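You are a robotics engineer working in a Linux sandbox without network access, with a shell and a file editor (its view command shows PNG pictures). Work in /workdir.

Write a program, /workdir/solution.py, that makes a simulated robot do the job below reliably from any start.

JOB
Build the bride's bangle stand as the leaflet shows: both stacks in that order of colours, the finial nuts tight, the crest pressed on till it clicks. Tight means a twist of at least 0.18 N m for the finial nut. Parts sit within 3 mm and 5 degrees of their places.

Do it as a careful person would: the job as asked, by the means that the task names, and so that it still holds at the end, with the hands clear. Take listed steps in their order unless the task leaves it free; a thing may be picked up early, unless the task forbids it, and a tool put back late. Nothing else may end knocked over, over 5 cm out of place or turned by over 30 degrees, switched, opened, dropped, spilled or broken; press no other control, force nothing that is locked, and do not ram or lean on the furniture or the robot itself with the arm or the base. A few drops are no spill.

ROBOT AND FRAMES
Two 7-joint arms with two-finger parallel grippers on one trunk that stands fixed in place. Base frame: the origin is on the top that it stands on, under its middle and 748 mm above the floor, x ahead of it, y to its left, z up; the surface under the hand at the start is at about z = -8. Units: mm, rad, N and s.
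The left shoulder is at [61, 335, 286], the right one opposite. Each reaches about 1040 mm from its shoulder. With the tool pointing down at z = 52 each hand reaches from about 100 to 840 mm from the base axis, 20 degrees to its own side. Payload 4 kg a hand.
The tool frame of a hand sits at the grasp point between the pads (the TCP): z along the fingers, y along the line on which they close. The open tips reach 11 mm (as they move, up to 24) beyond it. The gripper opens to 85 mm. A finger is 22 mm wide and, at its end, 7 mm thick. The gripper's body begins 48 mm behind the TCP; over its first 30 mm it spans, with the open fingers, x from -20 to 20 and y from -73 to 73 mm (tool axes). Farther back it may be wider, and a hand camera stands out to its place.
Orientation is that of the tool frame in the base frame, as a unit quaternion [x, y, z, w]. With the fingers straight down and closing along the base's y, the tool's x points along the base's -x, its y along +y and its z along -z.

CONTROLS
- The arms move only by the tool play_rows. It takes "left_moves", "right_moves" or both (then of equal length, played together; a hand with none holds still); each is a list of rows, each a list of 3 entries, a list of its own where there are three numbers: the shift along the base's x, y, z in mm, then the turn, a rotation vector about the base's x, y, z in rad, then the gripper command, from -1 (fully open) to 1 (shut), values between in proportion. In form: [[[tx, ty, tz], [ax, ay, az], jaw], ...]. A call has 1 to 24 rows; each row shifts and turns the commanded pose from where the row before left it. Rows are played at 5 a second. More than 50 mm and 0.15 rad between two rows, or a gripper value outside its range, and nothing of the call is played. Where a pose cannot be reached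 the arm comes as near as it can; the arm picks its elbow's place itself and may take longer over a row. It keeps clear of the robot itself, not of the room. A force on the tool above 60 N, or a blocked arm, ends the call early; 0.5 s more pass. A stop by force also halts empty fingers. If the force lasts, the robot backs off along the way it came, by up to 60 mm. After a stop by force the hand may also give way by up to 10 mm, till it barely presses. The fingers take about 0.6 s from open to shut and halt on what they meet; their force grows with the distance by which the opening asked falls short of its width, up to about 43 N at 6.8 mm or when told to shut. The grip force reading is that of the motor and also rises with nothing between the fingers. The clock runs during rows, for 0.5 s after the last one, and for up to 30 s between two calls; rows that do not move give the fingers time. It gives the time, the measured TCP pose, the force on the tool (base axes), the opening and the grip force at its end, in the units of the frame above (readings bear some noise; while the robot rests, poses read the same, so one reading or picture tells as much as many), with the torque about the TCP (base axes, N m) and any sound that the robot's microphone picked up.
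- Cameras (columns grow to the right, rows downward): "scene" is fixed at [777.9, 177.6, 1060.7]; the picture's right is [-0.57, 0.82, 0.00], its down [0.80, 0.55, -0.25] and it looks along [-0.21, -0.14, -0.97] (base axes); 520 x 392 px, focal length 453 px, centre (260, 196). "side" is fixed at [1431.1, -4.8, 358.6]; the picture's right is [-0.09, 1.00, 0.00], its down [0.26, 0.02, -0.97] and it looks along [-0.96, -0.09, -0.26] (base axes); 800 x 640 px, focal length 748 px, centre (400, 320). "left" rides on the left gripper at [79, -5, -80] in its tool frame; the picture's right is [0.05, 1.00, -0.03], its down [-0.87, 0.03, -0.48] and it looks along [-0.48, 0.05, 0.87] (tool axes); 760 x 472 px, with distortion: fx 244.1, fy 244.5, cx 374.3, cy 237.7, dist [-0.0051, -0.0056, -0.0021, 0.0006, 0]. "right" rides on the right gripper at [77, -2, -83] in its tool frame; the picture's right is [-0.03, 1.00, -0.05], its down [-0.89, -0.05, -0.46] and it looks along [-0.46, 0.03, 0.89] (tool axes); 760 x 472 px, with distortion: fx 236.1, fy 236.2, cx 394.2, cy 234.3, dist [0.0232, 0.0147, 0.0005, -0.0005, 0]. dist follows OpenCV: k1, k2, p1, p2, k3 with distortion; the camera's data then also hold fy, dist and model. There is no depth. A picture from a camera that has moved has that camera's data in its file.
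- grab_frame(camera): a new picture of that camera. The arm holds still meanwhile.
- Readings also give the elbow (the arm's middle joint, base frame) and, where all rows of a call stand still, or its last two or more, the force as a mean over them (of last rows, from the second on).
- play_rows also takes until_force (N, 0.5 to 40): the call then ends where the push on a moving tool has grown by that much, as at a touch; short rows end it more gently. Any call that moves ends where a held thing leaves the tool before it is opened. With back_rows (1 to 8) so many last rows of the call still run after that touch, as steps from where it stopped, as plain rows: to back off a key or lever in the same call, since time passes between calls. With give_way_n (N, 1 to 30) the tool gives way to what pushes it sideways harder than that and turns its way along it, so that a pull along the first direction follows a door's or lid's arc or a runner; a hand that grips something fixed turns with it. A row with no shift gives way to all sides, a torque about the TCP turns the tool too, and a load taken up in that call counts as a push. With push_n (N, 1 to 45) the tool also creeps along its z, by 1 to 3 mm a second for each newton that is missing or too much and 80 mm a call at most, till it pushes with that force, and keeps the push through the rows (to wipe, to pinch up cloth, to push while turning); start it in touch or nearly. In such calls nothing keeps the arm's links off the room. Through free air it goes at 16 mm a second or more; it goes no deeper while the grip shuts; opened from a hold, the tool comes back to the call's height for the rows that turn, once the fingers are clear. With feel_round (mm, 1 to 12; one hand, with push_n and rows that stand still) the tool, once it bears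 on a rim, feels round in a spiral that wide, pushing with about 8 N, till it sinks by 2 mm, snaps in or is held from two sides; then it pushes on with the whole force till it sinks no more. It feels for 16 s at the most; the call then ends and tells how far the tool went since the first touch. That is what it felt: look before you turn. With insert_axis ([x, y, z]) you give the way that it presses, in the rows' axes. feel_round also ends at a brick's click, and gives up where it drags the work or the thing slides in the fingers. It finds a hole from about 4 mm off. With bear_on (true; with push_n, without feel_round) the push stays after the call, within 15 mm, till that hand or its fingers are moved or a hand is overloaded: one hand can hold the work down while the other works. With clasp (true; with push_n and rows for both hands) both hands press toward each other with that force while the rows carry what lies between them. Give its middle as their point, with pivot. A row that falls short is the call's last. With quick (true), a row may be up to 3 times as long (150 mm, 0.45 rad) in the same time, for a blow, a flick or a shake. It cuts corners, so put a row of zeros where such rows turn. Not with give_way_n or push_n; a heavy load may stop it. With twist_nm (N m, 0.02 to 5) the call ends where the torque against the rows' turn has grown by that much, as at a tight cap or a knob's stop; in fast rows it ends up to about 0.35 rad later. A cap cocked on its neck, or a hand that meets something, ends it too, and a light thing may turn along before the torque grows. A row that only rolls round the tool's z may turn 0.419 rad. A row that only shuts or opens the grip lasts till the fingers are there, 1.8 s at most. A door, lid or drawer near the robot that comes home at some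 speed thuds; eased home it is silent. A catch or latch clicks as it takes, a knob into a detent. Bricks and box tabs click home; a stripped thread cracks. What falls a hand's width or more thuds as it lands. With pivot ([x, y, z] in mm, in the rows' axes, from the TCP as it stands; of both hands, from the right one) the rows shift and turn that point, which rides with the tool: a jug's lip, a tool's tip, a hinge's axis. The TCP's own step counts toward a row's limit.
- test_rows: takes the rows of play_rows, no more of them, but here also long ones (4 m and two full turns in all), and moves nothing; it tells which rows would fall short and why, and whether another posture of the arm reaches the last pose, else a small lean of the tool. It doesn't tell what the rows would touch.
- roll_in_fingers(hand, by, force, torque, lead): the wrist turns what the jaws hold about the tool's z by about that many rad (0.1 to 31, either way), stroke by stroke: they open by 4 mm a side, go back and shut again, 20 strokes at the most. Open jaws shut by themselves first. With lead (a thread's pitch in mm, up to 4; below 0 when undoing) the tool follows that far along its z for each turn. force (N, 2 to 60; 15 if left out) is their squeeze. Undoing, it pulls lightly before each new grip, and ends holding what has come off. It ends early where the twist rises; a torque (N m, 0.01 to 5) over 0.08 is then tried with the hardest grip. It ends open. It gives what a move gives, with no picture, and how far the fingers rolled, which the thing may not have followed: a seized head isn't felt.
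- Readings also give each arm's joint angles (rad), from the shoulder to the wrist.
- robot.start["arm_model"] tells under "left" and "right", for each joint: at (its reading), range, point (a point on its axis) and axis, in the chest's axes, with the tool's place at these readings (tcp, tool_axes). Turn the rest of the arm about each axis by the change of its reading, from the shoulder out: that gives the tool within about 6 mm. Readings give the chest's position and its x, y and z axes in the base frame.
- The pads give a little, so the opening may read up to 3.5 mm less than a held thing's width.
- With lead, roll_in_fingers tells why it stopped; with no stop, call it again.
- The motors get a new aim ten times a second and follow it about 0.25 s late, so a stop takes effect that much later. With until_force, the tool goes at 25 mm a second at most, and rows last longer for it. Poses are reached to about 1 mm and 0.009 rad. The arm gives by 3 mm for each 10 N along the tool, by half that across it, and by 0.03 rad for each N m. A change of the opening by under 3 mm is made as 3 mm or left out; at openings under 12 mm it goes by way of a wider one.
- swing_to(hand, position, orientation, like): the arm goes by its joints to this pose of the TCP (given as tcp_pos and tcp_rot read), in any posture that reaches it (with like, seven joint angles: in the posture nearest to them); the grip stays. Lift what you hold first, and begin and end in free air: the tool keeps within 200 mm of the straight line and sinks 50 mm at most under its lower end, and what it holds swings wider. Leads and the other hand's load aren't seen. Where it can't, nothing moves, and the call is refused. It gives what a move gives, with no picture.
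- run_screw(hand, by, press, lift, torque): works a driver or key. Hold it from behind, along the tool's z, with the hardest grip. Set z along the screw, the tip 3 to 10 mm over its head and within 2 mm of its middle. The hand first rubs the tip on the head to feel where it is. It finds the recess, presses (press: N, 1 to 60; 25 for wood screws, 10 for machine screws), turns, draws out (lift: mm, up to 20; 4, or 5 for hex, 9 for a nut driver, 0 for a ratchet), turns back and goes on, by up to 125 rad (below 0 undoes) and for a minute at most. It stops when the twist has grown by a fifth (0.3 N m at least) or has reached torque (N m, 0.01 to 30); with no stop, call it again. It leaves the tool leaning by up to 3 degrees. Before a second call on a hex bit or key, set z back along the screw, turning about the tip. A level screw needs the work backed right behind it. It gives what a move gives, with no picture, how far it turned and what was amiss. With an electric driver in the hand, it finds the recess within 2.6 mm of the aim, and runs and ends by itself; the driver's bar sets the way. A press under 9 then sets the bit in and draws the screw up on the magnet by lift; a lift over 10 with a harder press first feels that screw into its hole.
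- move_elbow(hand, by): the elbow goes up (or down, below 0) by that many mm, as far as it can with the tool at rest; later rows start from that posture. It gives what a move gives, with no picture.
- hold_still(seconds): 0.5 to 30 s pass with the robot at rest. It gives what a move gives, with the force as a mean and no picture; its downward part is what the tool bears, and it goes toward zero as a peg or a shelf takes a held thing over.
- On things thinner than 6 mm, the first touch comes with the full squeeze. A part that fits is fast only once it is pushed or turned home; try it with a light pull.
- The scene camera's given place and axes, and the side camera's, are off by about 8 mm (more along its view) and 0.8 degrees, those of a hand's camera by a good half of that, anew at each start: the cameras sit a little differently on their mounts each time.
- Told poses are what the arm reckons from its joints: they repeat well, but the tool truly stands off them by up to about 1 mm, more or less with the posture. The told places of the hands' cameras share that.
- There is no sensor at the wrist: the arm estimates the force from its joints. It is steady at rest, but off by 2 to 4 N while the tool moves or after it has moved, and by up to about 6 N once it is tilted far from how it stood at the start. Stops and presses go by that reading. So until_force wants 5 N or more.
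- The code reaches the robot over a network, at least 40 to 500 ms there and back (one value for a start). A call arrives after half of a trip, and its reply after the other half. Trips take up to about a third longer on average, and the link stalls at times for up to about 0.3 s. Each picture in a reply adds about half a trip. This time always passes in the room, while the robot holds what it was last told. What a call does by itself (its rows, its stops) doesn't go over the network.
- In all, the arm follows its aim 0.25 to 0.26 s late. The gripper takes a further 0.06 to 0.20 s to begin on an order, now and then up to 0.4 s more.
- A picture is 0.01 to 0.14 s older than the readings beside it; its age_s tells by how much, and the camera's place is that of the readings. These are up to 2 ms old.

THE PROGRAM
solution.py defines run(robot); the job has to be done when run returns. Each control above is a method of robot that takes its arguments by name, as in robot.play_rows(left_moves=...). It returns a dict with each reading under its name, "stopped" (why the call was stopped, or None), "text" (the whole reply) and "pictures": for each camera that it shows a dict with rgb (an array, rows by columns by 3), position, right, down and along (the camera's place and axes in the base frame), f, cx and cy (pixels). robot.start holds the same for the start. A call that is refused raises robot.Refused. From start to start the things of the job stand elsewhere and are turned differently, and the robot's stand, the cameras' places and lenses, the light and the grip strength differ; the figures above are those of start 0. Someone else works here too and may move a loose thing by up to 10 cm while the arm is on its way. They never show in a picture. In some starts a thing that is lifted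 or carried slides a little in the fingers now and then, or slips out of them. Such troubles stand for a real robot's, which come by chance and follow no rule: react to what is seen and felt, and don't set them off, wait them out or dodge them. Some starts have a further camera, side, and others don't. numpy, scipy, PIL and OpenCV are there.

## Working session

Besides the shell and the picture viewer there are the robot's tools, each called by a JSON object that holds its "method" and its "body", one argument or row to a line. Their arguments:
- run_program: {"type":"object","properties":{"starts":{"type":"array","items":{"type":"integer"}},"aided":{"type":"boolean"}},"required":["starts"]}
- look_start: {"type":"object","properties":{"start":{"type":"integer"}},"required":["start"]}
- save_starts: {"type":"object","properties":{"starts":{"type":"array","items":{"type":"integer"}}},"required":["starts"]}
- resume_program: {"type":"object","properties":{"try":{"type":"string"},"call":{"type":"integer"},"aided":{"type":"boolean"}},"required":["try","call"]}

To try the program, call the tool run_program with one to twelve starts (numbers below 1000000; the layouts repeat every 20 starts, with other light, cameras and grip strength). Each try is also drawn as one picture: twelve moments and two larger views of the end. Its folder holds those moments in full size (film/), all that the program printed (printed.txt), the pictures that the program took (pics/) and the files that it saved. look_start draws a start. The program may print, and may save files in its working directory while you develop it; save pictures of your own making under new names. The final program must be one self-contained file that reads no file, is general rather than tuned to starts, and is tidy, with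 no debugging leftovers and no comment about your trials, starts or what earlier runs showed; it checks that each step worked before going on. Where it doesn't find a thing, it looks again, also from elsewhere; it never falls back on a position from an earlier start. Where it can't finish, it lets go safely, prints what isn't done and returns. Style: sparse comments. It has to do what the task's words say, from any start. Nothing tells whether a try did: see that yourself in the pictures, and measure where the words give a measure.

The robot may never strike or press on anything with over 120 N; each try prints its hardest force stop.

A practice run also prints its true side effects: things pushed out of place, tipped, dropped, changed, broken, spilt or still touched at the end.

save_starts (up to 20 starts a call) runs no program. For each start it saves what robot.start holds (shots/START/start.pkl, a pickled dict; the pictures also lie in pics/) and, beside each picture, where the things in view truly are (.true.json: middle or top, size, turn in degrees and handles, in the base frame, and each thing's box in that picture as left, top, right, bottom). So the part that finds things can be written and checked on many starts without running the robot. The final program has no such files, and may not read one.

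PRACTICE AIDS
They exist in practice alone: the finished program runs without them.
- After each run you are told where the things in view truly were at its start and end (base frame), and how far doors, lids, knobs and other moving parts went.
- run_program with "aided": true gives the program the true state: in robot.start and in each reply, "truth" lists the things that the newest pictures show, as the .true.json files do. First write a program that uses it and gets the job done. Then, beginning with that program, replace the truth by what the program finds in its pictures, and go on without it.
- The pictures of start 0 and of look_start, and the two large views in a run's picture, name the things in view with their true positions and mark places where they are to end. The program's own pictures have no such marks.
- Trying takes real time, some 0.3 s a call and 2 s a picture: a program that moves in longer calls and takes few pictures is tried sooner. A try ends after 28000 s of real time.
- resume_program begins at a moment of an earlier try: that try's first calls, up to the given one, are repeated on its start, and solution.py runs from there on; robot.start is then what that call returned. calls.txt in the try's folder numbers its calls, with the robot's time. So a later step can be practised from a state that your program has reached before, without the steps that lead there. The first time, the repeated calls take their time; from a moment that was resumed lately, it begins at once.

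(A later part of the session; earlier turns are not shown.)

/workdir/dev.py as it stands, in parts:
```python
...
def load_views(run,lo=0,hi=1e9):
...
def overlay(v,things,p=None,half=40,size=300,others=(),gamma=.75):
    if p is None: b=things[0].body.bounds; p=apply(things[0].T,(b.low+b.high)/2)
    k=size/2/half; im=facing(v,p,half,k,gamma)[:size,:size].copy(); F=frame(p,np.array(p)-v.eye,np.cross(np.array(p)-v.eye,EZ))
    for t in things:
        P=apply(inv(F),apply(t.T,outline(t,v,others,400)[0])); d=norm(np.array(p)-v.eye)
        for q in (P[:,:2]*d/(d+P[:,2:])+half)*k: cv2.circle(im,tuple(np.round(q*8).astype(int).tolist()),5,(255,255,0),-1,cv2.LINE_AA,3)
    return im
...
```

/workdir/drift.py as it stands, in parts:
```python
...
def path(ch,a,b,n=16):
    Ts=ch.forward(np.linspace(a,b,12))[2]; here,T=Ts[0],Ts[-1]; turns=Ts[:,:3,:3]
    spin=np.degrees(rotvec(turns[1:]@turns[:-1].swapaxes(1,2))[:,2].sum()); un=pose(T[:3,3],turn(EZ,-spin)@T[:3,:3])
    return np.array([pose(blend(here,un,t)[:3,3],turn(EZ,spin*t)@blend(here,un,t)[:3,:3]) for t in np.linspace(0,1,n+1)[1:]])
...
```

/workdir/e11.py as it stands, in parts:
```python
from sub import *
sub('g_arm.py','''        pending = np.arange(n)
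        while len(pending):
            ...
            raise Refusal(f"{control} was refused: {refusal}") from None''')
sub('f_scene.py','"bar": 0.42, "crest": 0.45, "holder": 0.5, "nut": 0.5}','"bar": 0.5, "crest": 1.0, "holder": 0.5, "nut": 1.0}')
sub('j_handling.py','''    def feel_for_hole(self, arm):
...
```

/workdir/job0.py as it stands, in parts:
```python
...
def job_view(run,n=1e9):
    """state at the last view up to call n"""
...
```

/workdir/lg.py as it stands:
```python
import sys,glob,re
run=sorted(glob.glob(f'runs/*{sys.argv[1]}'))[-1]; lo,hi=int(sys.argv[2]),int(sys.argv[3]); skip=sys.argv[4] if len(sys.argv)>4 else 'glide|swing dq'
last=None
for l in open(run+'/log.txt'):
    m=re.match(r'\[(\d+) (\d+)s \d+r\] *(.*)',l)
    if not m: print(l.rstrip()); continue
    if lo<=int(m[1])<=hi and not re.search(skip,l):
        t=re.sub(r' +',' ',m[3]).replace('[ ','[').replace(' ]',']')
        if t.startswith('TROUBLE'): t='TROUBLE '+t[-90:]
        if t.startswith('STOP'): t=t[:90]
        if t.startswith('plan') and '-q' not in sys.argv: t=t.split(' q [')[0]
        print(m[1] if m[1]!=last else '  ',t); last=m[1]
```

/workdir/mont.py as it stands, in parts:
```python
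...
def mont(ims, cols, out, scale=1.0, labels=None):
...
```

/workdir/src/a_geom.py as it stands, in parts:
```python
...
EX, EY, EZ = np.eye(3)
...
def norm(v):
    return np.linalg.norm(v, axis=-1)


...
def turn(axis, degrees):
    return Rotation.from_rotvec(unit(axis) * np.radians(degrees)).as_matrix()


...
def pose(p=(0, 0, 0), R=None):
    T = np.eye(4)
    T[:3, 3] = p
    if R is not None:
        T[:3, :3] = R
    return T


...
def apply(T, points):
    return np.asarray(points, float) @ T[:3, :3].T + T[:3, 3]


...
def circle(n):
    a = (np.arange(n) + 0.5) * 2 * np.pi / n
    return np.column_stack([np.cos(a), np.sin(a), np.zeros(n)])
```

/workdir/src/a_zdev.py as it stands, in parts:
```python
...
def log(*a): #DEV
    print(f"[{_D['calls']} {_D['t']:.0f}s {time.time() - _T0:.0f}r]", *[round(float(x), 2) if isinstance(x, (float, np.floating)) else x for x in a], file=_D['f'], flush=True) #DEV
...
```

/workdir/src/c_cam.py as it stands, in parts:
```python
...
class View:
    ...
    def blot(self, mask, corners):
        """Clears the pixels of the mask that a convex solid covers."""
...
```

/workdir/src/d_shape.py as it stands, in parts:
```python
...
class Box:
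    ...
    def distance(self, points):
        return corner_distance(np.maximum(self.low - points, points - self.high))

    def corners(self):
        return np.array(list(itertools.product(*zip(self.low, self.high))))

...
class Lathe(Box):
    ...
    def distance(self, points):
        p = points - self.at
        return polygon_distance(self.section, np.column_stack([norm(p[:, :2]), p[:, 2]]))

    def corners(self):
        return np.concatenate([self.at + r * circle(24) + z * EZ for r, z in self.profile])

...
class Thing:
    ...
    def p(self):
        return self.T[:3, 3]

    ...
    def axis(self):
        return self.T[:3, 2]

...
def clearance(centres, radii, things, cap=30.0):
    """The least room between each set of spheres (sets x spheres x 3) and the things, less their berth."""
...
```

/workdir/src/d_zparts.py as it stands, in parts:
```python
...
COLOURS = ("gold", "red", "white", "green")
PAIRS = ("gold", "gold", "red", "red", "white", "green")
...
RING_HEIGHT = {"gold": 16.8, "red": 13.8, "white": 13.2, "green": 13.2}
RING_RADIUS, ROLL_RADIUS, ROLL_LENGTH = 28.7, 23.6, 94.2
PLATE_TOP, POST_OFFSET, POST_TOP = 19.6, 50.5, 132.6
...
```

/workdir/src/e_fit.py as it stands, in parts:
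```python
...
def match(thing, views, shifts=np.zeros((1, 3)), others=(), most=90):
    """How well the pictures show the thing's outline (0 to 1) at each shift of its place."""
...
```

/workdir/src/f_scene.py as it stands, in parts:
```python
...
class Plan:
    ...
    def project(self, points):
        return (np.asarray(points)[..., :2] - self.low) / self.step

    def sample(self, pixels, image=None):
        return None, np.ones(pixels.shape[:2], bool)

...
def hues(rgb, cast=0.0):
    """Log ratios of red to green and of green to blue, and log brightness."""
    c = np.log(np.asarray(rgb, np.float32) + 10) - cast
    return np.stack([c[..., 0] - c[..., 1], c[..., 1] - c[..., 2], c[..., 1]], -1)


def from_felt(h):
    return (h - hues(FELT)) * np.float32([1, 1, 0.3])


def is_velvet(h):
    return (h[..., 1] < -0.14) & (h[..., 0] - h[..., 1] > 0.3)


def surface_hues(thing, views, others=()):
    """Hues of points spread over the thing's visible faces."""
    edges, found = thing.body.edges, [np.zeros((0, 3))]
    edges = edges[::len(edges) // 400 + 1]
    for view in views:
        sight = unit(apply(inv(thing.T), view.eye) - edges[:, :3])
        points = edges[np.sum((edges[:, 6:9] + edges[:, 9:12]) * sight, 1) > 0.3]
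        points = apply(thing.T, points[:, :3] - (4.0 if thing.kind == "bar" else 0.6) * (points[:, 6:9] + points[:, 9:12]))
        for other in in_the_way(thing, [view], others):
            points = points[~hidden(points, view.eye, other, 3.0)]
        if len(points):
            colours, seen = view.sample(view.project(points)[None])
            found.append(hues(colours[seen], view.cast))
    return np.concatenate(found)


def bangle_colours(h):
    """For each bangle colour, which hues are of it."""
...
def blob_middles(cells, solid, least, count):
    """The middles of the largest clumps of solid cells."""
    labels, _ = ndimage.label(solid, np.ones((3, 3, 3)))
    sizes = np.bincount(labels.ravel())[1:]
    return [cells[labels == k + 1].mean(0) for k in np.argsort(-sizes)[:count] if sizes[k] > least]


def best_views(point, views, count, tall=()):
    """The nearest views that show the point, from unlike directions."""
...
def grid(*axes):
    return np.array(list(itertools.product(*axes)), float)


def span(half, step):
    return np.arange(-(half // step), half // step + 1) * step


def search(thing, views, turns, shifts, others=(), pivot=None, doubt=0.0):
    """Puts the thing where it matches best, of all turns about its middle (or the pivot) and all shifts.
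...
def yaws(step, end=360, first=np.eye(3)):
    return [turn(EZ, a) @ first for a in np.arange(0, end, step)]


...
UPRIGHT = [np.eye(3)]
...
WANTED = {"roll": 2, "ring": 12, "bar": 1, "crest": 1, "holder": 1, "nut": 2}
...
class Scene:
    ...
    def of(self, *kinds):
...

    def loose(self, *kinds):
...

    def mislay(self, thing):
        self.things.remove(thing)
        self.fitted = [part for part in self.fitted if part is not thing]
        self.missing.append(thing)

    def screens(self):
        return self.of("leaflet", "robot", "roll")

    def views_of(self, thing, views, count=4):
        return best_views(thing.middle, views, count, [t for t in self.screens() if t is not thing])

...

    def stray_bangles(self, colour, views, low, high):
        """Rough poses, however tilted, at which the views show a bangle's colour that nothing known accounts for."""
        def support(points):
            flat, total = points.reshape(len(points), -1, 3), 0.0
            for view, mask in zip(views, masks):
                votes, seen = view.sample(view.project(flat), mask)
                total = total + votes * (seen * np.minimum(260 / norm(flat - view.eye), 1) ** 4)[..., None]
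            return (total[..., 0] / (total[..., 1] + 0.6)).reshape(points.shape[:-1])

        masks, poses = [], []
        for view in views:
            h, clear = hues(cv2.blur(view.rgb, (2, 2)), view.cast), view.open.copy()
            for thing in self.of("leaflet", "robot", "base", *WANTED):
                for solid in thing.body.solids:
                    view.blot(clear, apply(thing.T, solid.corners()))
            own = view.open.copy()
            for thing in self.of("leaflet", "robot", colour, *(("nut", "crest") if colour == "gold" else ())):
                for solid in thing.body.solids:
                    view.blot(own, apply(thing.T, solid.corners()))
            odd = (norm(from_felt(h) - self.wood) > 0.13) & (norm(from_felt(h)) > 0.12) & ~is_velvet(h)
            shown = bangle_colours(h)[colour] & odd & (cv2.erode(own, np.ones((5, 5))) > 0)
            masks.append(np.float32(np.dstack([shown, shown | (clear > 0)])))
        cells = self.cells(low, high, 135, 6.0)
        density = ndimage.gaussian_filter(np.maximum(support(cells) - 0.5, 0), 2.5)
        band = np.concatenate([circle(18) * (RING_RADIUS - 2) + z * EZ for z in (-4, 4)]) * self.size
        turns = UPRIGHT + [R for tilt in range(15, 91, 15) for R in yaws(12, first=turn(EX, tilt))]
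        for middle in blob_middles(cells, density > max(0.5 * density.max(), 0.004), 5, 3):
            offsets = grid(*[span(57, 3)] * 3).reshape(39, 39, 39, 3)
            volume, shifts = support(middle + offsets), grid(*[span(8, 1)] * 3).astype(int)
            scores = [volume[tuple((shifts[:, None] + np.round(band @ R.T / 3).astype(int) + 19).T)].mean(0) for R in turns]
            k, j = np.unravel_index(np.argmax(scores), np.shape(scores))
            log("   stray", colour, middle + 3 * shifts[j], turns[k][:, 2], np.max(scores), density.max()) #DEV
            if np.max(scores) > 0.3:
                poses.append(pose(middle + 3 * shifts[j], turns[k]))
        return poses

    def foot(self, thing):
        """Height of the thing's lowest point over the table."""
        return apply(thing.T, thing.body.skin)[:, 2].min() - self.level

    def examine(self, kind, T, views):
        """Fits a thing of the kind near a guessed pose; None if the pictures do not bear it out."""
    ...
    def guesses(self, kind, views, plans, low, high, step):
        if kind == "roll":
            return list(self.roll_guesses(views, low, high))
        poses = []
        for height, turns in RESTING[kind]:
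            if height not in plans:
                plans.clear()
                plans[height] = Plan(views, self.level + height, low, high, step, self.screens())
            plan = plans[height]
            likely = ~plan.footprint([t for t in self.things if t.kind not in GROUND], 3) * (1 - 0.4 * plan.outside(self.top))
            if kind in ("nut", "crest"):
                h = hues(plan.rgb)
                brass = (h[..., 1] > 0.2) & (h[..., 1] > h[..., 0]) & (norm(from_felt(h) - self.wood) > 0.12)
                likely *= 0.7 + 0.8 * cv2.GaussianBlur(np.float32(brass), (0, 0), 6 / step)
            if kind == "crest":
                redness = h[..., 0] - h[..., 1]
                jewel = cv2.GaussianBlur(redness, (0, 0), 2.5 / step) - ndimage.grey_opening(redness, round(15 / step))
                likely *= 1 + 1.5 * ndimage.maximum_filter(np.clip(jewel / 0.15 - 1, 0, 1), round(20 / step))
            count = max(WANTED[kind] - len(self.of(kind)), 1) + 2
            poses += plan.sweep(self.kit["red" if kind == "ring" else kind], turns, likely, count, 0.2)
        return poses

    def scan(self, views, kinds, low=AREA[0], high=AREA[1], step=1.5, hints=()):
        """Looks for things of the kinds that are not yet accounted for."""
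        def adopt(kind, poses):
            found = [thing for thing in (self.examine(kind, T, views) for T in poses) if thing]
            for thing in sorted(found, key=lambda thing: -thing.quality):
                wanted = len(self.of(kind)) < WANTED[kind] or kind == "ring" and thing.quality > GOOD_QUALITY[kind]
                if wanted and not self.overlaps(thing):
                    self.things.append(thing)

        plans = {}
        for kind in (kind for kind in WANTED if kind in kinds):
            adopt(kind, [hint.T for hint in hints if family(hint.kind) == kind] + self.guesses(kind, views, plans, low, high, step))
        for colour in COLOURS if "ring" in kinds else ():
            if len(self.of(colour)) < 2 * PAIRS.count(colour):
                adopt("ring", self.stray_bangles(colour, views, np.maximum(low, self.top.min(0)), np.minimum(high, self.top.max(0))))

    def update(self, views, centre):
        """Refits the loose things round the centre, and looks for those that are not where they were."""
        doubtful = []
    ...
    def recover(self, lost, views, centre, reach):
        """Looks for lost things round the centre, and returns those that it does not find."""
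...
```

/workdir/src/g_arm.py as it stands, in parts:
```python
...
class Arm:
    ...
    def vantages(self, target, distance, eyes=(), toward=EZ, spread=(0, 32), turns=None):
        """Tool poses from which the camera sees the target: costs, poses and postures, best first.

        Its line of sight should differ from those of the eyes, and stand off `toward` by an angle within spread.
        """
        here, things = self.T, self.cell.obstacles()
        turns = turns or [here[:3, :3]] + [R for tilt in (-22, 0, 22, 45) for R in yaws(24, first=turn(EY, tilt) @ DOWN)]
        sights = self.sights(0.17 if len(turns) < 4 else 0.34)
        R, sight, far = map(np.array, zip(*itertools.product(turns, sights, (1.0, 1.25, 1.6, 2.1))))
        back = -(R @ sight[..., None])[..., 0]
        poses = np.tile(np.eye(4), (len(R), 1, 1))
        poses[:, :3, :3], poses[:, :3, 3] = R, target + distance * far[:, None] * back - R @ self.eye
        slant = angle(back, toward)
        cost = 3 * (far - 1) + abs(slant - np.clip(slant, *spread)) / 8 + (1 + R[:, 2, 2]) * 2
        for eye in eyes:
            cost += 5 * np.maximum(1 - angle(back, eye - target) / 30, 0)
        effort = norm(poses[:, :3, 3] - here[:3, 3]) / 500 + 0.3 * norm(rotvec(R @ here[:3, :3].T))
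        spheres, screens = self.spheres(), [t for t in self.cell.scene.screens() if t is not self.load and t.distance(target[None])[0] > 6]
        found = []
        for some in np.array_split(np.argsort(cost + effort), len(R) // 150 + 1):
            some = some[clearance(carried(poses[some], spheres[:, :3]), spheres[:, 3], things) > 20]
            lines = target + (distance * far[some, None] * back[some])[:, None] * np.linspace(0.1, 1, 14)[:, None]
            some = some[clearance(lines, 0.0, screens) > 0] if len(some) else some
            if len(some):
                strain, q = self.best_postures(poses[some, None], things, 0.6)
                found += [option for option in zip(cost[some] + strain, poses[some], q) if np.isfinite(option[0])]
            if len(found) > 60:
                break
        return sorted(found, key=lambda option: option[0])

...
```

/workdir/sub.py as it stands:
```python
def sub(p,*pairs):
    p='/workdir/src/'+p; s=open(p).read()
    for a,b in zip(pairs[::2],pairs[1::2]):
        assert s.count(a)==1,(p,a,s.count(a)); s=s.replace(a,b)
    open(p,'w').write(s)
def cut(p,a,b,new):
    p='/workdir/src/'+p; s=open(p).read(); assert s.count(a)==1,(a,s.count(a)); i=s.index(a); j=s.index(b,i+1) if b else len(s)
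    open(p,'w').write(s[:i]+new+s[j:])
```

```bash
cd /workdir && grep -n "DROP" runs/016_start26/log.txt | tail -2; awk -F'[][ ]' '$2>=590 && $2<=726' runs/016_start26/log.txt | grep -A1 "stray\|sought\|DROP" | cut -c1-170 | head -24; grep -A1 "stray" runs/016_start23/log.txt | cut -c1-170 | head -8; grep -i "ring\|bangle" runs/016_start26/calls.txt | head -3
```

```text
408:[465 664s 913r] DROP green [497.5, 7.1, 152.5]
452:[510 718s 990r] DROP red [495.2, 5.7, 163.8]
[641 856s 1150r]    stray red [508.59  13.45  97.1 ] [0.53 0.47 0.71] 0.69 0.07
[641 856s 1151r]    stray red [516.09  38.09  -4.72] [-0.39 -0.88  0.26] 0.48 0.07
[641 856s 1151r]   seen gold [516.43  34.86  18.38] [-0.37 -0.91  0.2 ] q 0.33 foot -0.79 [0.3  0.17 4.29] 0.39 4
--
[671 887s 1188r]    stray red [504.92  14.33  98.92] [0.53 0.47 0.71] 0.65 0.06
[671 887s 1188r]    wide search red
--
[725 951s 1262r]    stray red [505.41  14.45  98.44] [0.53 0.47 0.71] 0.73 0.08
[725 951s 1262r]    TROUBLE l last):   File "solution.py", line 2520, in fit_part     move = self.fetch(kind, seat)   File "solution.py", line 2499, in fetch     self.cel
[327 550s 645r]    stray gold [449.22 139.1   18.75] [0.84 0.48 0.26] 0.83 0.25
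[327 550s 645r]   seen gold [445.88 137.24  28.02] [0.78 0.58 0.24] q 0.31 foot 8.81 [0.29 0.25 4.35] 0.62 4
--
[572 936s 1215r]    stray gold [452.98  76.42  -8.01] [-0.61  0.35  0.71] 0.77 0.2
[572 936s 1215r]   seen gold [454.68  74.27  15.5 ] [-0.66  0.23  0.72] q 0.15 foot 0.69 [ 0.19 -0.02  3.96] 0.44 2
--
[583 951s 1233r]    stray gold [448.08 139.38  26.59] [0.72 0.65 0.26] 0.8 0.22
[583 951s 1233r]   seen gold [448.52 137.48  19.71] [0.84 0.48 0.23] q 0.29 foot 0.35 [0.32 0.3  4.32] 0.77 4
```

```bash
cd /workdir && python3 - <<'E'
from sub import *
sub('f_scene.py','''        return best_views(thing.middle, views, count, [t for t in self.screens() if t is not thing])''','''        return best_views(thing.middle, views, count, self.screens(thing.middle))''')
sub('f_scene.py','''    def screens(self):
        return self.of("leaflet", "robot", "roll")
''','''    def screens(self, point=None):
        """The tall things that block the view (of the point)."""
        return [t for t in self.of("leaflet", "robot", "roll") if point is None or t.distance(point[None])[0] > 6]
''')
sub('g_arm.py','''[t for t in self.cell.scene.screens() if t is not self.load and t.distance(target[None])[0] > 6]''','''[t for t in self.cell.scene.screens(target) if t is not self.load]''')
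E
cat > t29.py <<'E'
from job0 import *
ims=[]
for n,lo,hi,col,mid in ((26,630,641,'red',(500,10)),(23,316,327,'gold',(475,161))):
    run=f'016_start{n}'; job,c,S=job_view(run,hi); V=list(load_views(run,lo,hi).values())[-4:]; print([v.n for v in V])
    k=len(S.things); mid=np.array(mid,float)
    P=S.stray_bangles(col,V,mid-150,mid+150)
    t=S.examine('ring',P[0],V); print('->',t and (t.kind,t.p,t.axis,t.quality))
    t=t or Thing(col,S.kit[col],P[0])
    ims+=[overlay(v,[t],t.middle,60,380,S.things) for v in V]
mont(ims,4,'v/a.png')
E
python3 t29.py; python3 lg.py 016_start26 510 641 | grep -v seen | cut -c1-150 | head -30
```

```text
[632, 635, 638, 641]
[0 0s 1r]    stray red [505.55  16.    97.29] [0.53 0.47 0.71] 0.33 0.01
[0 0s 1r]   seen red [506.52  13.25  97.36] [0.55 0.45 0.7 ] q 0.73 foot 83.4 [0.71 0.1  4.26] 0.91 3
-> ('red', array([506.52,  13.25,  97.36]), array([0.55, 0.45, 0.7 ]), np.float64(0.7291507627107089))
[319, 322, 324, 327]
[0 0s 2r]    stray gold [448.94 139.55  17.99] [0.84 0.48 0.26] 0.83 0.25
[0 0s 3r]   seen gold [446.06 137.37  28.08] [0.78 0.57 0.25] q 0.32 foot 8.92 [0.3  0.25 4.35] 0.64 4
-> None
510 DROP red [495.2, 5.7, 163.8]
   SLIPPED [497.62 6. 146.87]
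514 sits 0.21 [0.32 -0.8 0.41] 0.71
517 sits 0.27 [0.25 -0.08 -0.01] 0.11
520 sits 0.29 [0.39 -0.4 -0.26] 0.53
527 base 0.52 [0.19 0.01 -0.11] 0.06
530 sits 0.3 [-0.04 -0.48 -0.06] 0.79
533 sits 0.33 [0.08 -0.49 -0.05] 1.08
536 sits 0.42 [0.15 -0.49 -0.04] 0.92
   stray red [505.09 13.58 99.06] [0.53 0.47 0.71] 0.71 0.07
   sought red [497.62 6. 0.64] not found
553 sits 0.22 [1.04 -0.18 -0.13] 0.08
556 sits 0.29 [0.99 -0.62 0.6] 0.62
559 sits 0.31 [0.97 -0.52 0.45] 0.45
   TROUBLE  does not sit in its place") <run_path>.Trouble: the red bangle does not sit in its place 
560 wide search red
   stray red [499.51 14.58 93.73] [0.67 0.22 0.71] 0.56 0.05
   stray red [509.29 43.77 4.09] [0.21 0.98 0.] 0.47 0.05
   wide search red
   stray red [508.59 13.45 97.1] [0.53 0.47 0.71] 0.69 0.07
   stray red [516.09 38.09 -4.72] [-0.39 -0.88 0.26] 0.48 0.07
   TROUBLE "no loose {NAMES[kind]} is in sight") <run_path>.Trouble: no loose red bangle is in sight 
   wide search red
```

View /workdir/v/a.png

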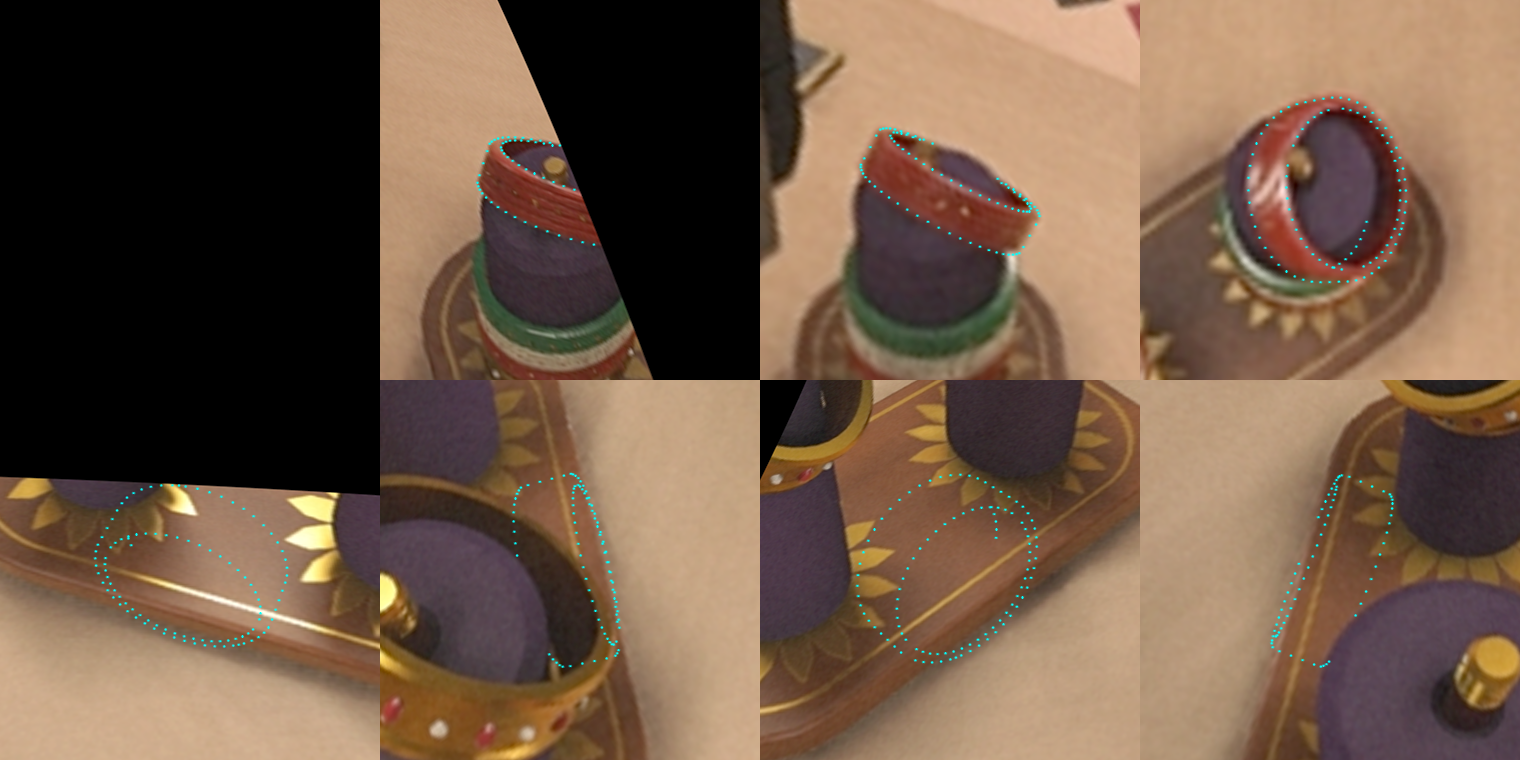

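```bash
cd /workdir && python3 - <<'E'
import re,glob,numpy as np
v=[]
for f in glob.glob('runs/01[56]*/log.txt'):
    for l in open(f):
        m=re.search(r'seen gold .* q ([\d.]+) foot \S+ \[(.*?)\]',l)
        if m and float(m[1])>0.58: v.append([float(x) for x in m[2].split()])
v=np.array(v); print(len(v)); print(np.percentile(v[:,1]-v[:,0],[0.5,2,5,25,50,95]).round(2), np.percentile(v[:,1],[0.5,2,5,25,50,95]).round(2))
E
python3 - <<'E'
import sys; sys.path.insert(0,'/workdir')
from sub import *
cut('f_scene.py','    def stray_bangles(self','    def foot(self','''    def stray_bangles(self, colour, views, low, high):
        """Rough poses, however tilted, at which the views show a bangle's colour that nothing known accounts for."""
        def support(points):
            flat, total = points.reshape(len(points), -1, 3), 0.0
            for view, mask in zip(views, masks):
                votes, seen = view.sample(view.project(flat), mask)
                total = total + votes * (seen * np.minimum(260 / norm(flat - view.eye), 1) ** 4)[..., None]
            outside = clearance(points.reshape(-1, 1, 3), 0.0, [self.table, self.base] + self.fitted, 1.0) > -1.5
            return ((total[..., 0] / (total[..., 1] + 0.6)).ravel() * outside).reshape(points.shape[:-1])

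        def without(view, *kinds):
            mask = view.open.copy()
            for thing in self.of("leaflet", "robot", *kinds):
                for solid in thing.body.solids:
                    view.blot(mask, apply(thing.T, solid.corners()))
            return mask

        masks, poses = [], []
        for view in views:
            h = hues(cv2.blur(view.rgb, (2, 2)), view.cast)
            shown = bangle_colours(h)[colour] & (norm(from_felt(h) - self.wood) > 0.13) & (norm(from_felt(h)) > 0.12)
            shown &= is_brass(h) if colour == "gold" else ~is_velvet(h)
            shown &= cv2.erode(without(view, colour, *("nut", "crest") * (colour == "gold")), np.ones((5, 5))) > 0
            masks.append(np.float32(np.dstack([shown, shown | (without(view, "base", *WANTED) > 0)])))
        cells = self.cells(low, high, 135, 6.0)
        density = ndimage.gaussian_filter(np.maximum(support(cells) - 0.5, 0), 2.5)
        on_rolls = [part.p + z * EZ for part in self.fitted if part.kind == "roll" for z in (-18, 32)]
        band = np.concatenate([circle(18) * (RING_RADIUS - 2) + z * EZ for z in (-4, 4)]) * self.size
        turns = UPRIGHT + [R for tilt in range(15, 91, 15) for R in yaws(12, first=turn(EX, tilt))]
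        for middle in blob_middles(cells, density > max(0.5 * density.max(), 0.004), 5, 3) + on_rolls:
            offsets = grid(*[span(60, 3)] * 3).reshape(41, 41, 41, 3)
            volume, shifts = support(middle + offsets), grid(*[span(9, 1)] * 3).astype(int)
            scores = [volume[tuple((shifts[:, None] + np.round(band @ R.T / 3).astype(int) + 20).T)].mean(0) for R in turns]
            k, j = np.unravel_index(np.argmax(scores), np.shape(scores))
            log("   stray", colour, middle + 3 * shifts[j], turns[k][:, 2], np.max(scores), density.max()) #DEV
            if np.max(scores) > 0.3:
                poses.append(pose(middle + 3 * shifts[j], turns[k]))
        return poses

''')
sub('f_scene.py','''def surface_hues(''','''def is_brass(h):
    return (h[..., 1] > 0.2) & (h[..., 1] > h[..., 0])


def surface_hues(''')
sub('f_scene.py','''brass = (h[..., 1] > 0.2) & (h[..., 1] > h[..., 0]) & (norm(from_felt(h) - self.wood) > 0.12)''','''brass = is_brass(h) & (norm(from_felt(h) - self.wood) > 0.12)''')
E
cat > t30.py <<'E'
# replays every ring search of a batch
from job0 import *
import re,io
from dev import _D
for run in sorted(os.path.basename(r) for a in sys.argv[1:] for r in glob.glob('runs/'+a+'*')):
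    for l in open(f'runs/{run}/log.txt'):
        m=re.match(r'\[(\d+) .*sought (gold|red|white|green) \[(.*?)\] (.*)',l)
        if not m: continue
        n=int(m[1]); mid=np.array(m[3].split(),float)
        job,c,S=job_view(run,n); V=list(load_views(run,n-30,n).values())[-4:]
        k=len(S.things); _D['f']=f=io.StringIO(); t0=time.time()
        left=S.recover([Thing(m[2],S.kit[m[2]],pose(mid+100*EZ))],V,mid,260)
        print(run[-2:],n,m[2],m[4],'| now',[(t.kind,t.p.round().tolist(),round(abs(t.axis[2]),2).item(),round(t.quality,2).item()) for t in S.things[k:]],'stray' in f.getvalue() and re.findall(r'stray.* (\S+) \S+\n',f.getvalue()),'%.0fs'%(time.time()-t0),flush=True)
E
timeout 570 python3 t30.py 016 > t30.out 2>&1; grep -v "False" t30.out | cut -c1-220; grep -c False t30.out
```

```text
377
[0.08 0.16 0.21 0.27 0.34 0.6 ] [0.18 0.4  0.44 0.52 0.59 0.85]
20 344 red found | now [('red', [402.0, 109.0, -1.0], 1.0, 0.8)] ['0.48', '0.64', '0.28', '0.18', '0.15', '0.13', '0.12'] 7s
20 473 white not found | now [] ['0.69', '0.61', '0.63', '0.38', '0.3', '0.37', '0.35'] 8s
22 350 gold found | now [('gold', [553.0, -296.0, 19.0], 0.92, 0.77)] ['0.57', '0.74', '0.45', '0.36', '0.52', '0.33'] 8s
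22 429 red found | now [] ['0.5', '0.46', '0.41', '0.31', '0.28', '0.11'] 7s
22 664 gold not found | now [] ['0.64', '0.62', '0.55', '0.53', '0.4', '0.33'] 8s
23 327 gold not found | now [('gold', [444.0, 94.0, 99.0], 0.76, 0.75)] ['0.63', '0.68', '0.64', '0.63', '0.49'] 7s
23 583 gold found | now [('gold', [653.0, 94.0, -2.0], 1.0, 0.8), ('gold', [445.0, 93.0, 99.0], 0.76, 0.73)] ['0.65', '0.62', '0.65', '0.62', '0.58', '0.43'] 7s
25 745 gold not found | now [] ['0.6', '0.54', '0.49', '0.27', '0.22', '0.3', '0.32'] 9s
26 242 gold found | now [('gold', [544.0, -212.0, 29.0], 0.01, 0.59)] ['0.52', '0.55', '0.53', '0.41', '0.32', '0.38', '0.32'] 9s
28 282 gold found | now [('gold', [494.0, 188.0, 20.0], 0.0, 0.68)] ['0.48', '0.57', '0.45', '0.49', '0.29', '0.5', '0.4'] 9s
32 316 gold not found | now [] ['0.77', '0.54', '0.27', '0.63', '0.45'] 5s
32 392 red found | now [('red', [781.0, 72.0, 10.0], 1.0, 0.83)] ['0.72', '0.61', '0.32', '0.4', '0.15'] 5s
32 447 white found | now [('white', [644.0, 158.0, 9.0], 1.0, 0.84)] ['0.79', '0.76', '0.65', '0.55', '0.41'] 6s
21
```

```bash
cd /workdir && python3 lg.py 016_start22 415 432 | cut -c1-150 | head -20; echo; python3 lg.py 016_start22 650 665 | cut -c1-150 | grep -v "seen"; cat > t31.py <<'E'
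from job0 import *
import re
run=sys.argv[1]; n=int(sys.argv[2])
for l in open(f'runs/{run}/log.txt'):
    m=re.match(r'\[(%d) .*sought (\S+) \[(.*?)\] (.*)'%n,l)
    if m: break
mid=np.array(m[3].split(),float)
job,c,S=job_view(run,n); V=list(load_views(run,n-30,n).values())[-4:]
print([(t.kind,t.p.round().tolist()) for t in S.fitted][-3:])
k=len(S.things); left=S.recover([Thing(m[2],S.kit[m[2]],pose(mid+100*EZ))],V,mid,260)
mont([bgr(v.rgb) for v in V],2,'v/a.png')
E
python3 t31.py 016_start22 664 | cut -c10-150
```

```text
415 grip red 57.84 58.0 44.0 [-0.03 0.09 0.49] [0.4 -0.8 0.4]
417 DROP red [648.0, 20.0, 49.1]
   TROUBLE lipped out of the fingers") <run_path>.Slipped: the red bangle slipped out of the fingers 
429 seen gold [650.54 16.56 22.5] [0.15 -0.07 0.99] q 0.4 foot 17.33 [0.21 0.48 4.55] 0.62 4
   seen white [698.68 213.73 6.84] [0. -0. 1.] q 0.83 foot 8.02 [0.05 0.09 5.22] 0.69 2
   seen gold [495.96 109.18 9.24] [0. 0. 1.] q 0.76 foot 8.61 [0.24 0.62 4.58] 0.88 4
   seen white [588.1 251.56 7.41] [-0. 0. 1.] q 0.78 foot 8.59 [0.05 0.08 5.18] 0.66 2
   stray red [648.31 16.5 5.6] [0.22 -0.13 0.97] 0.72 0.09
   stray red [576.62 -104.69 -7.38] [-0.53 -0.47 0.71] 0.6 0.09
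   seen red [646.71 17.19 3.97] [0.12 -0.11 0.99] q 0.72 foot 0.61 [0.98 -0.16 3.92] 0.98 4
   seen gold [572.73 -101.31 25.4] [-0.35 -0.37 0.86] q 0.29 foot 13.1 [0.32 0.27 4.2] 0.61 4
   sought red [647.06 20.71 2.17] found

650 DROP gold [483.1, -163.3, 157.4]
   SLIPPED [483.25 -163.24 143.76]
651 TROUBLE ipped out of the fingers") <run_path>.Slipped: the gold bangle slipped out of the fingers 
   stray gold [589.56 -156.21 23.31] [0.72 -0.65 0.26] 0.63 0.1
   stray gold [435.11 -50.73 -12.07] [0. 0.97 0.26] 0.57 0.1
   sought gold [483.25 -163.24 2.17] not found
, [449.0, -93.0, 62.0]), ('red', [547.0, -120.0, 76.0]), ('red', [449.0, -93.0, 76.0])]
   seen gold [ 482.42 -163.8    93.44] [-0. -0.  1.] q 0.14 foot 92.8 [0.16 0.38 4.62] 0.59 4
    stray gold [ 614.2  -131.25   25.12] [ 0.72 -0.65  0.26] 0.64 0.1
    stray gold [ 541.87 -174.85   19.56] [-0.21 -0.98  0.  ] 0.62 0.1
    stray gold [ 520.06 -147.2    61.84] [-0.82 -0.27  0.5 ] 0.55 0.1
    stray gold [ 520.06 -147.2    63.84] [-0.82 -0.27  0.5 ] 0.53 0.1
    stray gold [ 421.99 -113.97   34.84] [0.74 0.67 0.  ] 0.4 0.1
    stray gold [ 466.99 -119.97   63.84] [ 0.74 -0.67  0.  ] 0.33 0.1
   seen gold [ 540.04 -172.48   21.65] [-0.22 -0.97 -0.07] q 0.22 foot 0.31 [0.19 0.67 4.83] 0.86 2
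   seen gold [ 523.1  -146.32   73.5 ] [-0.7  -0.38  0.6 ] q 0.15 foot 55.83 [0.26 0.39 4.44] 0.59 2
   seen gold [ 523.11 -146.31   73.49] [-0.7  -0.38  0.6 ] q 0.15 foot 55.83 [0.26 0.38 4.44] 0.59 2
   seen gold [ 423.24 -107.49   22.92] [0.67 0.74 0.12] q 0.31 foot 1.87 [0.27 0.24 4.45] 0.55 3
   seen gold [ 466.46 -117.03   57.46] [ 0.78 -0.61 -0.16] q 0.22 foot 35.89 [0.24 0.21 4.32] 0.42 4
```

View /workdir/v/a.png

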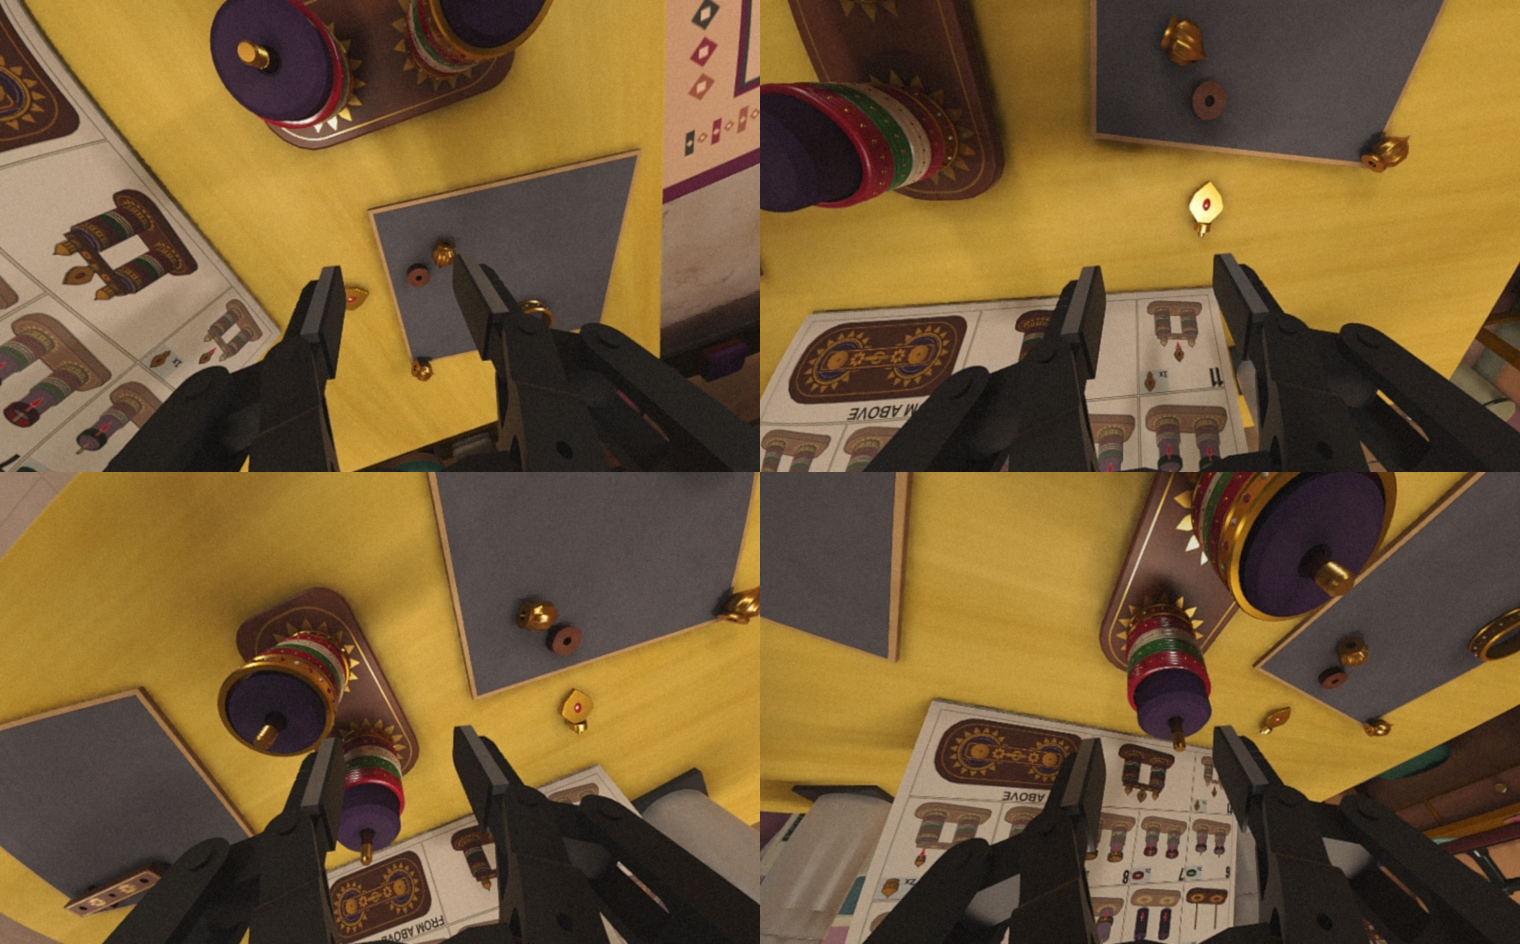

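```bash
cd /workdir && python3 - <<'E'
from sub import *
sub('f_scene.py','''        on_rolls = [part.p + z * EZ for part in self.fitted if part.kind == "roll" for z in (-18, 32)]
''','',''', 5, 3) + on_rolls:''',''', 5, 3):''',
'''    def foot(self, thing):''','''    def caught_bangles(self, colour, views):
        """Rough poses for a bangle that has fallen over a fitted roll: down on its stack, or hung on its top."""
        poses = []
        for roll in (part for part in self.fitted if part.kind == "roll"):
            stack = [RING_HEIGHT[part.kind] for part in self.fitted if part.kind in COLOURS and norm((part.p - roll.p)[:2]) < 9]
            poses.append(pose((*roll.p[:2], self.level + self.size * (PLATE_TOP + sum(stack) + RING_HEIGHT[colour] / 2))))
            top = roll.p + self.size * ROLL_LENGTH / 2 * EZ
            for tilts, heights in (((0,), [RING_HEIGHT[colour] / 2]), ((22, 32, 42, 52), span(7, 2.3) - 9)):
                ring = Thing(colour, self.kit[colour], pose(top))
                turns = [R for tilt in tilts for R in yaws(12 if tilt else 360, first=turn(EX, tilt))]
                if seen := self.views_of(ring, views, 3):
                    search(ring, seen, turns, grid(span(17, 2.1), span(17, 2.1), heights))
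                    poses.append(ring.T)
        return poses

    def foot(self, thing):''',
'''        for colour in COLOURS if "ring" in kinds else ():
            if len(self.of(colour)) < 2 * PAIRS.count(colour):
                adopt("ring", self.stray_bangles(colour, views, np.maximum(low, self.top.min(0)), np.minimum(high, self.top.max(0))))
''','''        for colour in COLOURS if "ring" in kinds else ():
            if self.lacks(colour):
                adopt("ring", self.caught_bangles(colour, views))
            if self.lacks(colour):
                adopt("ring", self.stray_bangles(colour, views, np.maximum(low, self.top.min(0)), np.minimum(high, self.top.max(0))))
''',
'''    def mislay(self''','''    def lacks(self, kind):
        return len(self.of(kind)) < (2 * PAIRS.count(kind) or WANTED[kind])

    def mislay(self''')
E
for a in "016_start22 429" "016_start22 664" "016_start23 327" "016_start26 550" ; do python3 t31.py $a 2>&1| cut -c10-150; echo; done; grep "sought red" runs/016_start26/log.txt | tail -1
```

```text
 [548.0, -120.0, 20.0]), ('gold', [450.0, -93.0, 20.0]), ('red', [548.0, -120.0, 35.0])]
   seen gold [644.8   18.11 108.19] [ 0. -0.  1.] q 0.08 foot 107.56 [0.13 0.64 4.85] 0.58 4
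   seen white [698.68 213.73   6.84] [-0.  0.  1.] q 0.83 foot 8.02 [0.05 0.09 5.22] 0.69 2
   seen gold [495.96 109.18   9.24] [-0. -0.  1.] q 0.76 foot 8.61 [0.24 0.62 4.58] 0.88 4
   seen white [588.1  251.56   7.41] [ 0. -0.  1.] q 0.78 foot 8.59 [0.05 0.08 5.18] 0.66 2
   seen red [ 546.8  -120.18   35.36] [-0. -0.  1.] q 0.64 foot 36.24 [ 0.94 -0.19  3.97] 0.98 3
   seen gold [ 548.77 -119.33  109.66] [0. 0. 1.] q 0.18 foot 109.03 [ 0.18 -0.09  4.46] 0.36 2
   seen gold [ 556.52 -112.77  100.29] [-0.19  0.82  0.54] q 0.22 foot 82.54 [ 0.2  -0.2   4.14] 0.24 3
   seen gold [454.12 -91.98  27.71] [ 0. -0.  1.] q 0.34 foot 27.08 [0.29 0.53 4.18] 0.76 2
    stray red [571.69 -78.72  41.15] [-0.21 -0.98  0.  ] 0.5 0.06
    stray red [557.12 -77.89  42.48] [0.41 0.91 0.  ] 0.46 0.06
   seen gold [572.75 -75.23  30.8 ] [-0.29 -0.95  0.12] q 0.34 foot 9.74 [0.32 0.26 4.45] 0.59 3
   seen gold [560.02 -81.03  48.63] [ 0.35  0.94 -0.03] q 0.29 foot 27.44 [0.32 0.1  4.16] 0.33 3

, [449.0, -93.0, 62.0]), ('red', [547.0, -120.0, 76.0]), ('red', [449.0, -93.0, 76.0])]
   seen gold [ 482.42 -163.8    93.44] [-0. -0.  1.] q 0.14 foot 92.8 [0.16 0.38 4.62] 0.59 4
   seen gold [ 548.89 -119.62   91.57] [ 0. -0.  1.] q 0.7 foot 90.93 [0.32 0.77 4.45] 0.97 2
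   seen gold [ 548.42 -121.04  112.71] [0. 0. 1.] q 0.27 foot 112.07 [ 0.14 -0.1   4.08] 0.41 2
   seen gold [ 549.86 -126.05   98.28] [-0. -0.  1.] q 0.39 foot 97.65 [0.25 0.42 4.41] 0.55 2
   seen red [448.88 -92.38  90.36] [-0.  0.  1.] q 0.38 foot 91.23 [ 0.21 -0.21  3.79] 0.37 4
   seen gold [ 461.74 -106.83  111.42] [0. 0. 1.] q 0.25 foot 110.79 [0.19 0.03 4.24] 0.28 3
   seen red [452.74 -93.49  85.1 ] [ 0.11 -0.33  0.94] q 0.45 foot 76.89 [ 0.58 -0.18  3.87] 0.59 4

 [440.0, 85.0, 58.0]), ('roll', [383.0, 171.0, 58.0])]
   seen white [473.38 161.12  91.49] [-0.  0.  1.] q 0.11 foot 94.33 [0.13 0.15 5.1 ] 0.53 4
   seen red [503.85 358.34   6.33] [-0. -0.  1.] q 0.76 foot 8.86 [ 0.95 -0.06  4.08] 0.97 2
   seen gold [612.05  10.55   5.99] [-0.  0.  1.] q 0.83 foot 6.99 [0.32 0.67 4.45] 0.97 4
   seen gold [441.05  86.17   8.45] [ 0. -0.  1.] q 0.35 foot 9.45 [0.23 0.5  4.38] 0.93 3
   seen gold [457.51  75.14 112.65] [0. 0. 1.] q 0.27 foot 113.65 [0.15 0.12 4.58] 0.28 2
   seen gold [444.28  93.61  98.92] [0.23 0.61 0.76] q 0.75 foot 85.52 [0.29 0.78 4.65] 0.87 2
   seen gold [389.37 166.93  12.4 ] [-0.  0.  1.] q 0.21 foot 13.4 [0.24 0.4  4.26] 0.71 4
   seen white [384.61 171.32 103.81] [ 0. -0.  1.] q 0.17 foot 106.65 [0.17 0.14 4.4 ] 0.29 2
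   seen white [378.11 188.17  89.25] [0.06 0.59 0.8 ] q 0.26 foot 78.21 [0.18 0.12 4.47] 0.28 2

, [488.0, -93.0, 61.0]), ('green', [498.0, 8.0, 61.0]), ('red', [488.0, -93.0, 75.0])]
   seen red [502.29   7.87  88.35] [0.03 0.15 0.99] q 0.36 foot 86.8 [ 0.19 -0.04  3.89] 0.33 4
   seen gold [407.9  208.88   8.84] [ 0. -0.  1.] q 0.77 foot 9.77 [0.18 0.39 4.45] 0.89 4
   seen gold [407.9  208.89   8.84] [ 0. -0.  1.] q 0.77 foot 9.77 [0.18 0.39 4.45] 0.89 4
   seen gold [ 580.35 -221.1     5.04] [0. 0. 1.] q 0.29 foot 5.97 [ 0.03 -0.06  4.51] 0.14 2

[550 754s 1035r]    sought red [497.62   6.     0.64] not found
```

```bash
cd /workdir && python3 - <<'E'
import re,glob,numpy as np,collections
ok=collections.defaultdict(list); no=collections.defaultdict(list)
for f in glob.glob('runs/01[3456]*/log.txt'):
    L=open(f).read().splitlines()
    for i,l in enumerate(L[:-2]):
        if ' sits ' in l:
            m=re.search(r'seen (\w+) .* q ([\d.]+) foot \S+ \[.*?\] (\S+) (\d)',L[i+1])
            if not m: continue
            (ok if 'checkpoint' in L[i+2] or 'END' in L[i+2] else no)[m[1]].append((float(m[2]),float(m[3]),f[5:16],l.split()[0]))
for k in ok:
    a=sorted(ok[k]); print(k,len(a),'ok low',[x[:2] for x in a[:8]],'share low',sorted(x[1] for x in a)[:4]); b=sorted(no[k])[::-1]; print('   no high',[x for x in b[:5]],len(b))
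E
cat > t32.py <<'E'
from job0 import *
run='016_start22'; n=429; job,c,S=job_view(run,n); V=list(load_views(run,n-30,n).values())[-4:]; mid=np.array([647,20.])
print([(t.kind,t.p.round().tolist()) for t in S.loose('red')])
S.stray_bangles('red',V,mid-260,mid+260)
E
python3 t32.py
```

```text
roll 55 ok low [(0.41, 0.04), (0.57, 0.0), (0.57, 0.0), (0.58, 0.0), (0.59, 0.0), (0.59, 0.0), (0.6, 0.0), (0.6, 0.0)] share low [0.0, 0.0, 0.0, 0.0]
   no high [(0.63, 0.0, '016_start26', '[111'), (0.38, 0.05, '013_start45', '[224'), (0.36, 0.05, '013_start45', '[182'), (0.31, 0.04, '013_start45', '[188'), (0.27, 0.05, '013_start45', '[185')] 79
gold 88 ok low [(0.36, 0.8), (0.37, 0.73), (0.38, 0.64), (0.38, 0.78), (0.38, 0.91), (0.39, 0.3), (0.39, 0.74), (0.4, 0.95)] share low [0.28, 0.3, 0.31, 0.46]
   no high [(0.43, 0.28, '016_start25', '[753'), (0.4, 0.24, '016_start25', '[730'), (0.39, 0.31, '016_start20', '[704'), (0.39, 0.28, '016_start25', '[717'), (0.37, 0.31, '016_start20', '[688')] 41
red 89 ok low [(0.44, 0.92), (0.45, 0.91), (0.46, 0.9), (0.46, 0.95), (0.46, 0.95), (0.47, 0.92), (0.47, 0.92), (0.48, 0.82)] share low [0.82, 0.89, 0.89, 0.89]
   no high [(0.48, 0.56, '013_start45', '[504'), (0.48, 0.48, '013_start45', '[459'), (0.45, 0.57, '013_start45', '[580'), (0.44, 0.59, '013_start45', '[577'), (0.44, 0.51, '013_start45', '[501')] 24
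white 48 ok low [(0.43, 0.66), (0.47, 0.64), (0.57, 0.36), (0.57, 0.5), (0.57, 0.66), (0.57, 0.66), (0.57, 0.66), (0.57, 0.69)] share low [0.31, 0.35, 0.36, 0.39]
   no high [(0.59, 0.49, '015_start59', '[358'), (0.59, 0.4, '015_start59', '[291'), (0.38, 0.37, '016_start27', '[353'), (0.37, 0.36, '016_start27', '[351'), (0.37, 0.32, '016_start20', '[408')] 20
green 46 ok low [(0.51, 0.84), (0.53, 0.86), (0.54, 0.88), (0.55, 0.92), (0.55, 0.96), (0.56, 0.92), (0.56, 0.95), (0.57, 0.86)] share low [0.84, 0.86, 0.86, 0.86]
   no high [] 0
bar 18 ok low [(0.42, 0.64), (0.45, 0.94), (0.54, 0.44), (0.54, 0.55), (0.56, 0.6), (0.56, 0.95), (0.57, 0.94), (0.59, 0.6)] share low [0.27, 0.29, 0.44, 0.45]
   no high [(0.55, 0.4, '015_start59', '[553'), (0.2, 0.16, '016_start29', '[842'), (0.18, 0.41, '016_start32', '[711'), (0.18, 0.4, '016_start32', '[714'), (0.18, 0.32, '016_start29', '[823')] 25
nut 36 ok low [(0.38, 0.97), (0.39, 0.86), (0.39, 0.87), (0.39, 0.91), (0.4, 0.94), (0.41, 0.92), (0.41, 0.92), (0.41, 0.93)] share low [0.44, 0.53, 0.81, 0.84]
   no high [(0.58, 1.0, '015_start59', '[718'), (0.53, 0.95, '015_start55', '[708'), (0.52, 0.96, '015_start55', '[563'), (0.52, 0.92, '016_start28', '[1147'), (0.52, 0.62, '013_start49', '[545')] 50
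[('red', [573.0, 176.0, 8.0]), ('red', [568.0, -491.0, 7.0])]
[0 0s 2r]    stray red [562.47 -78.48  38.03] [-0.21 -0.98  0.  ] 0.5 0.06
[0 0s 2r]    stray red [560.93 -80.4   37.97] [0.21 0.98 0.  ] 0.48 0.06
```

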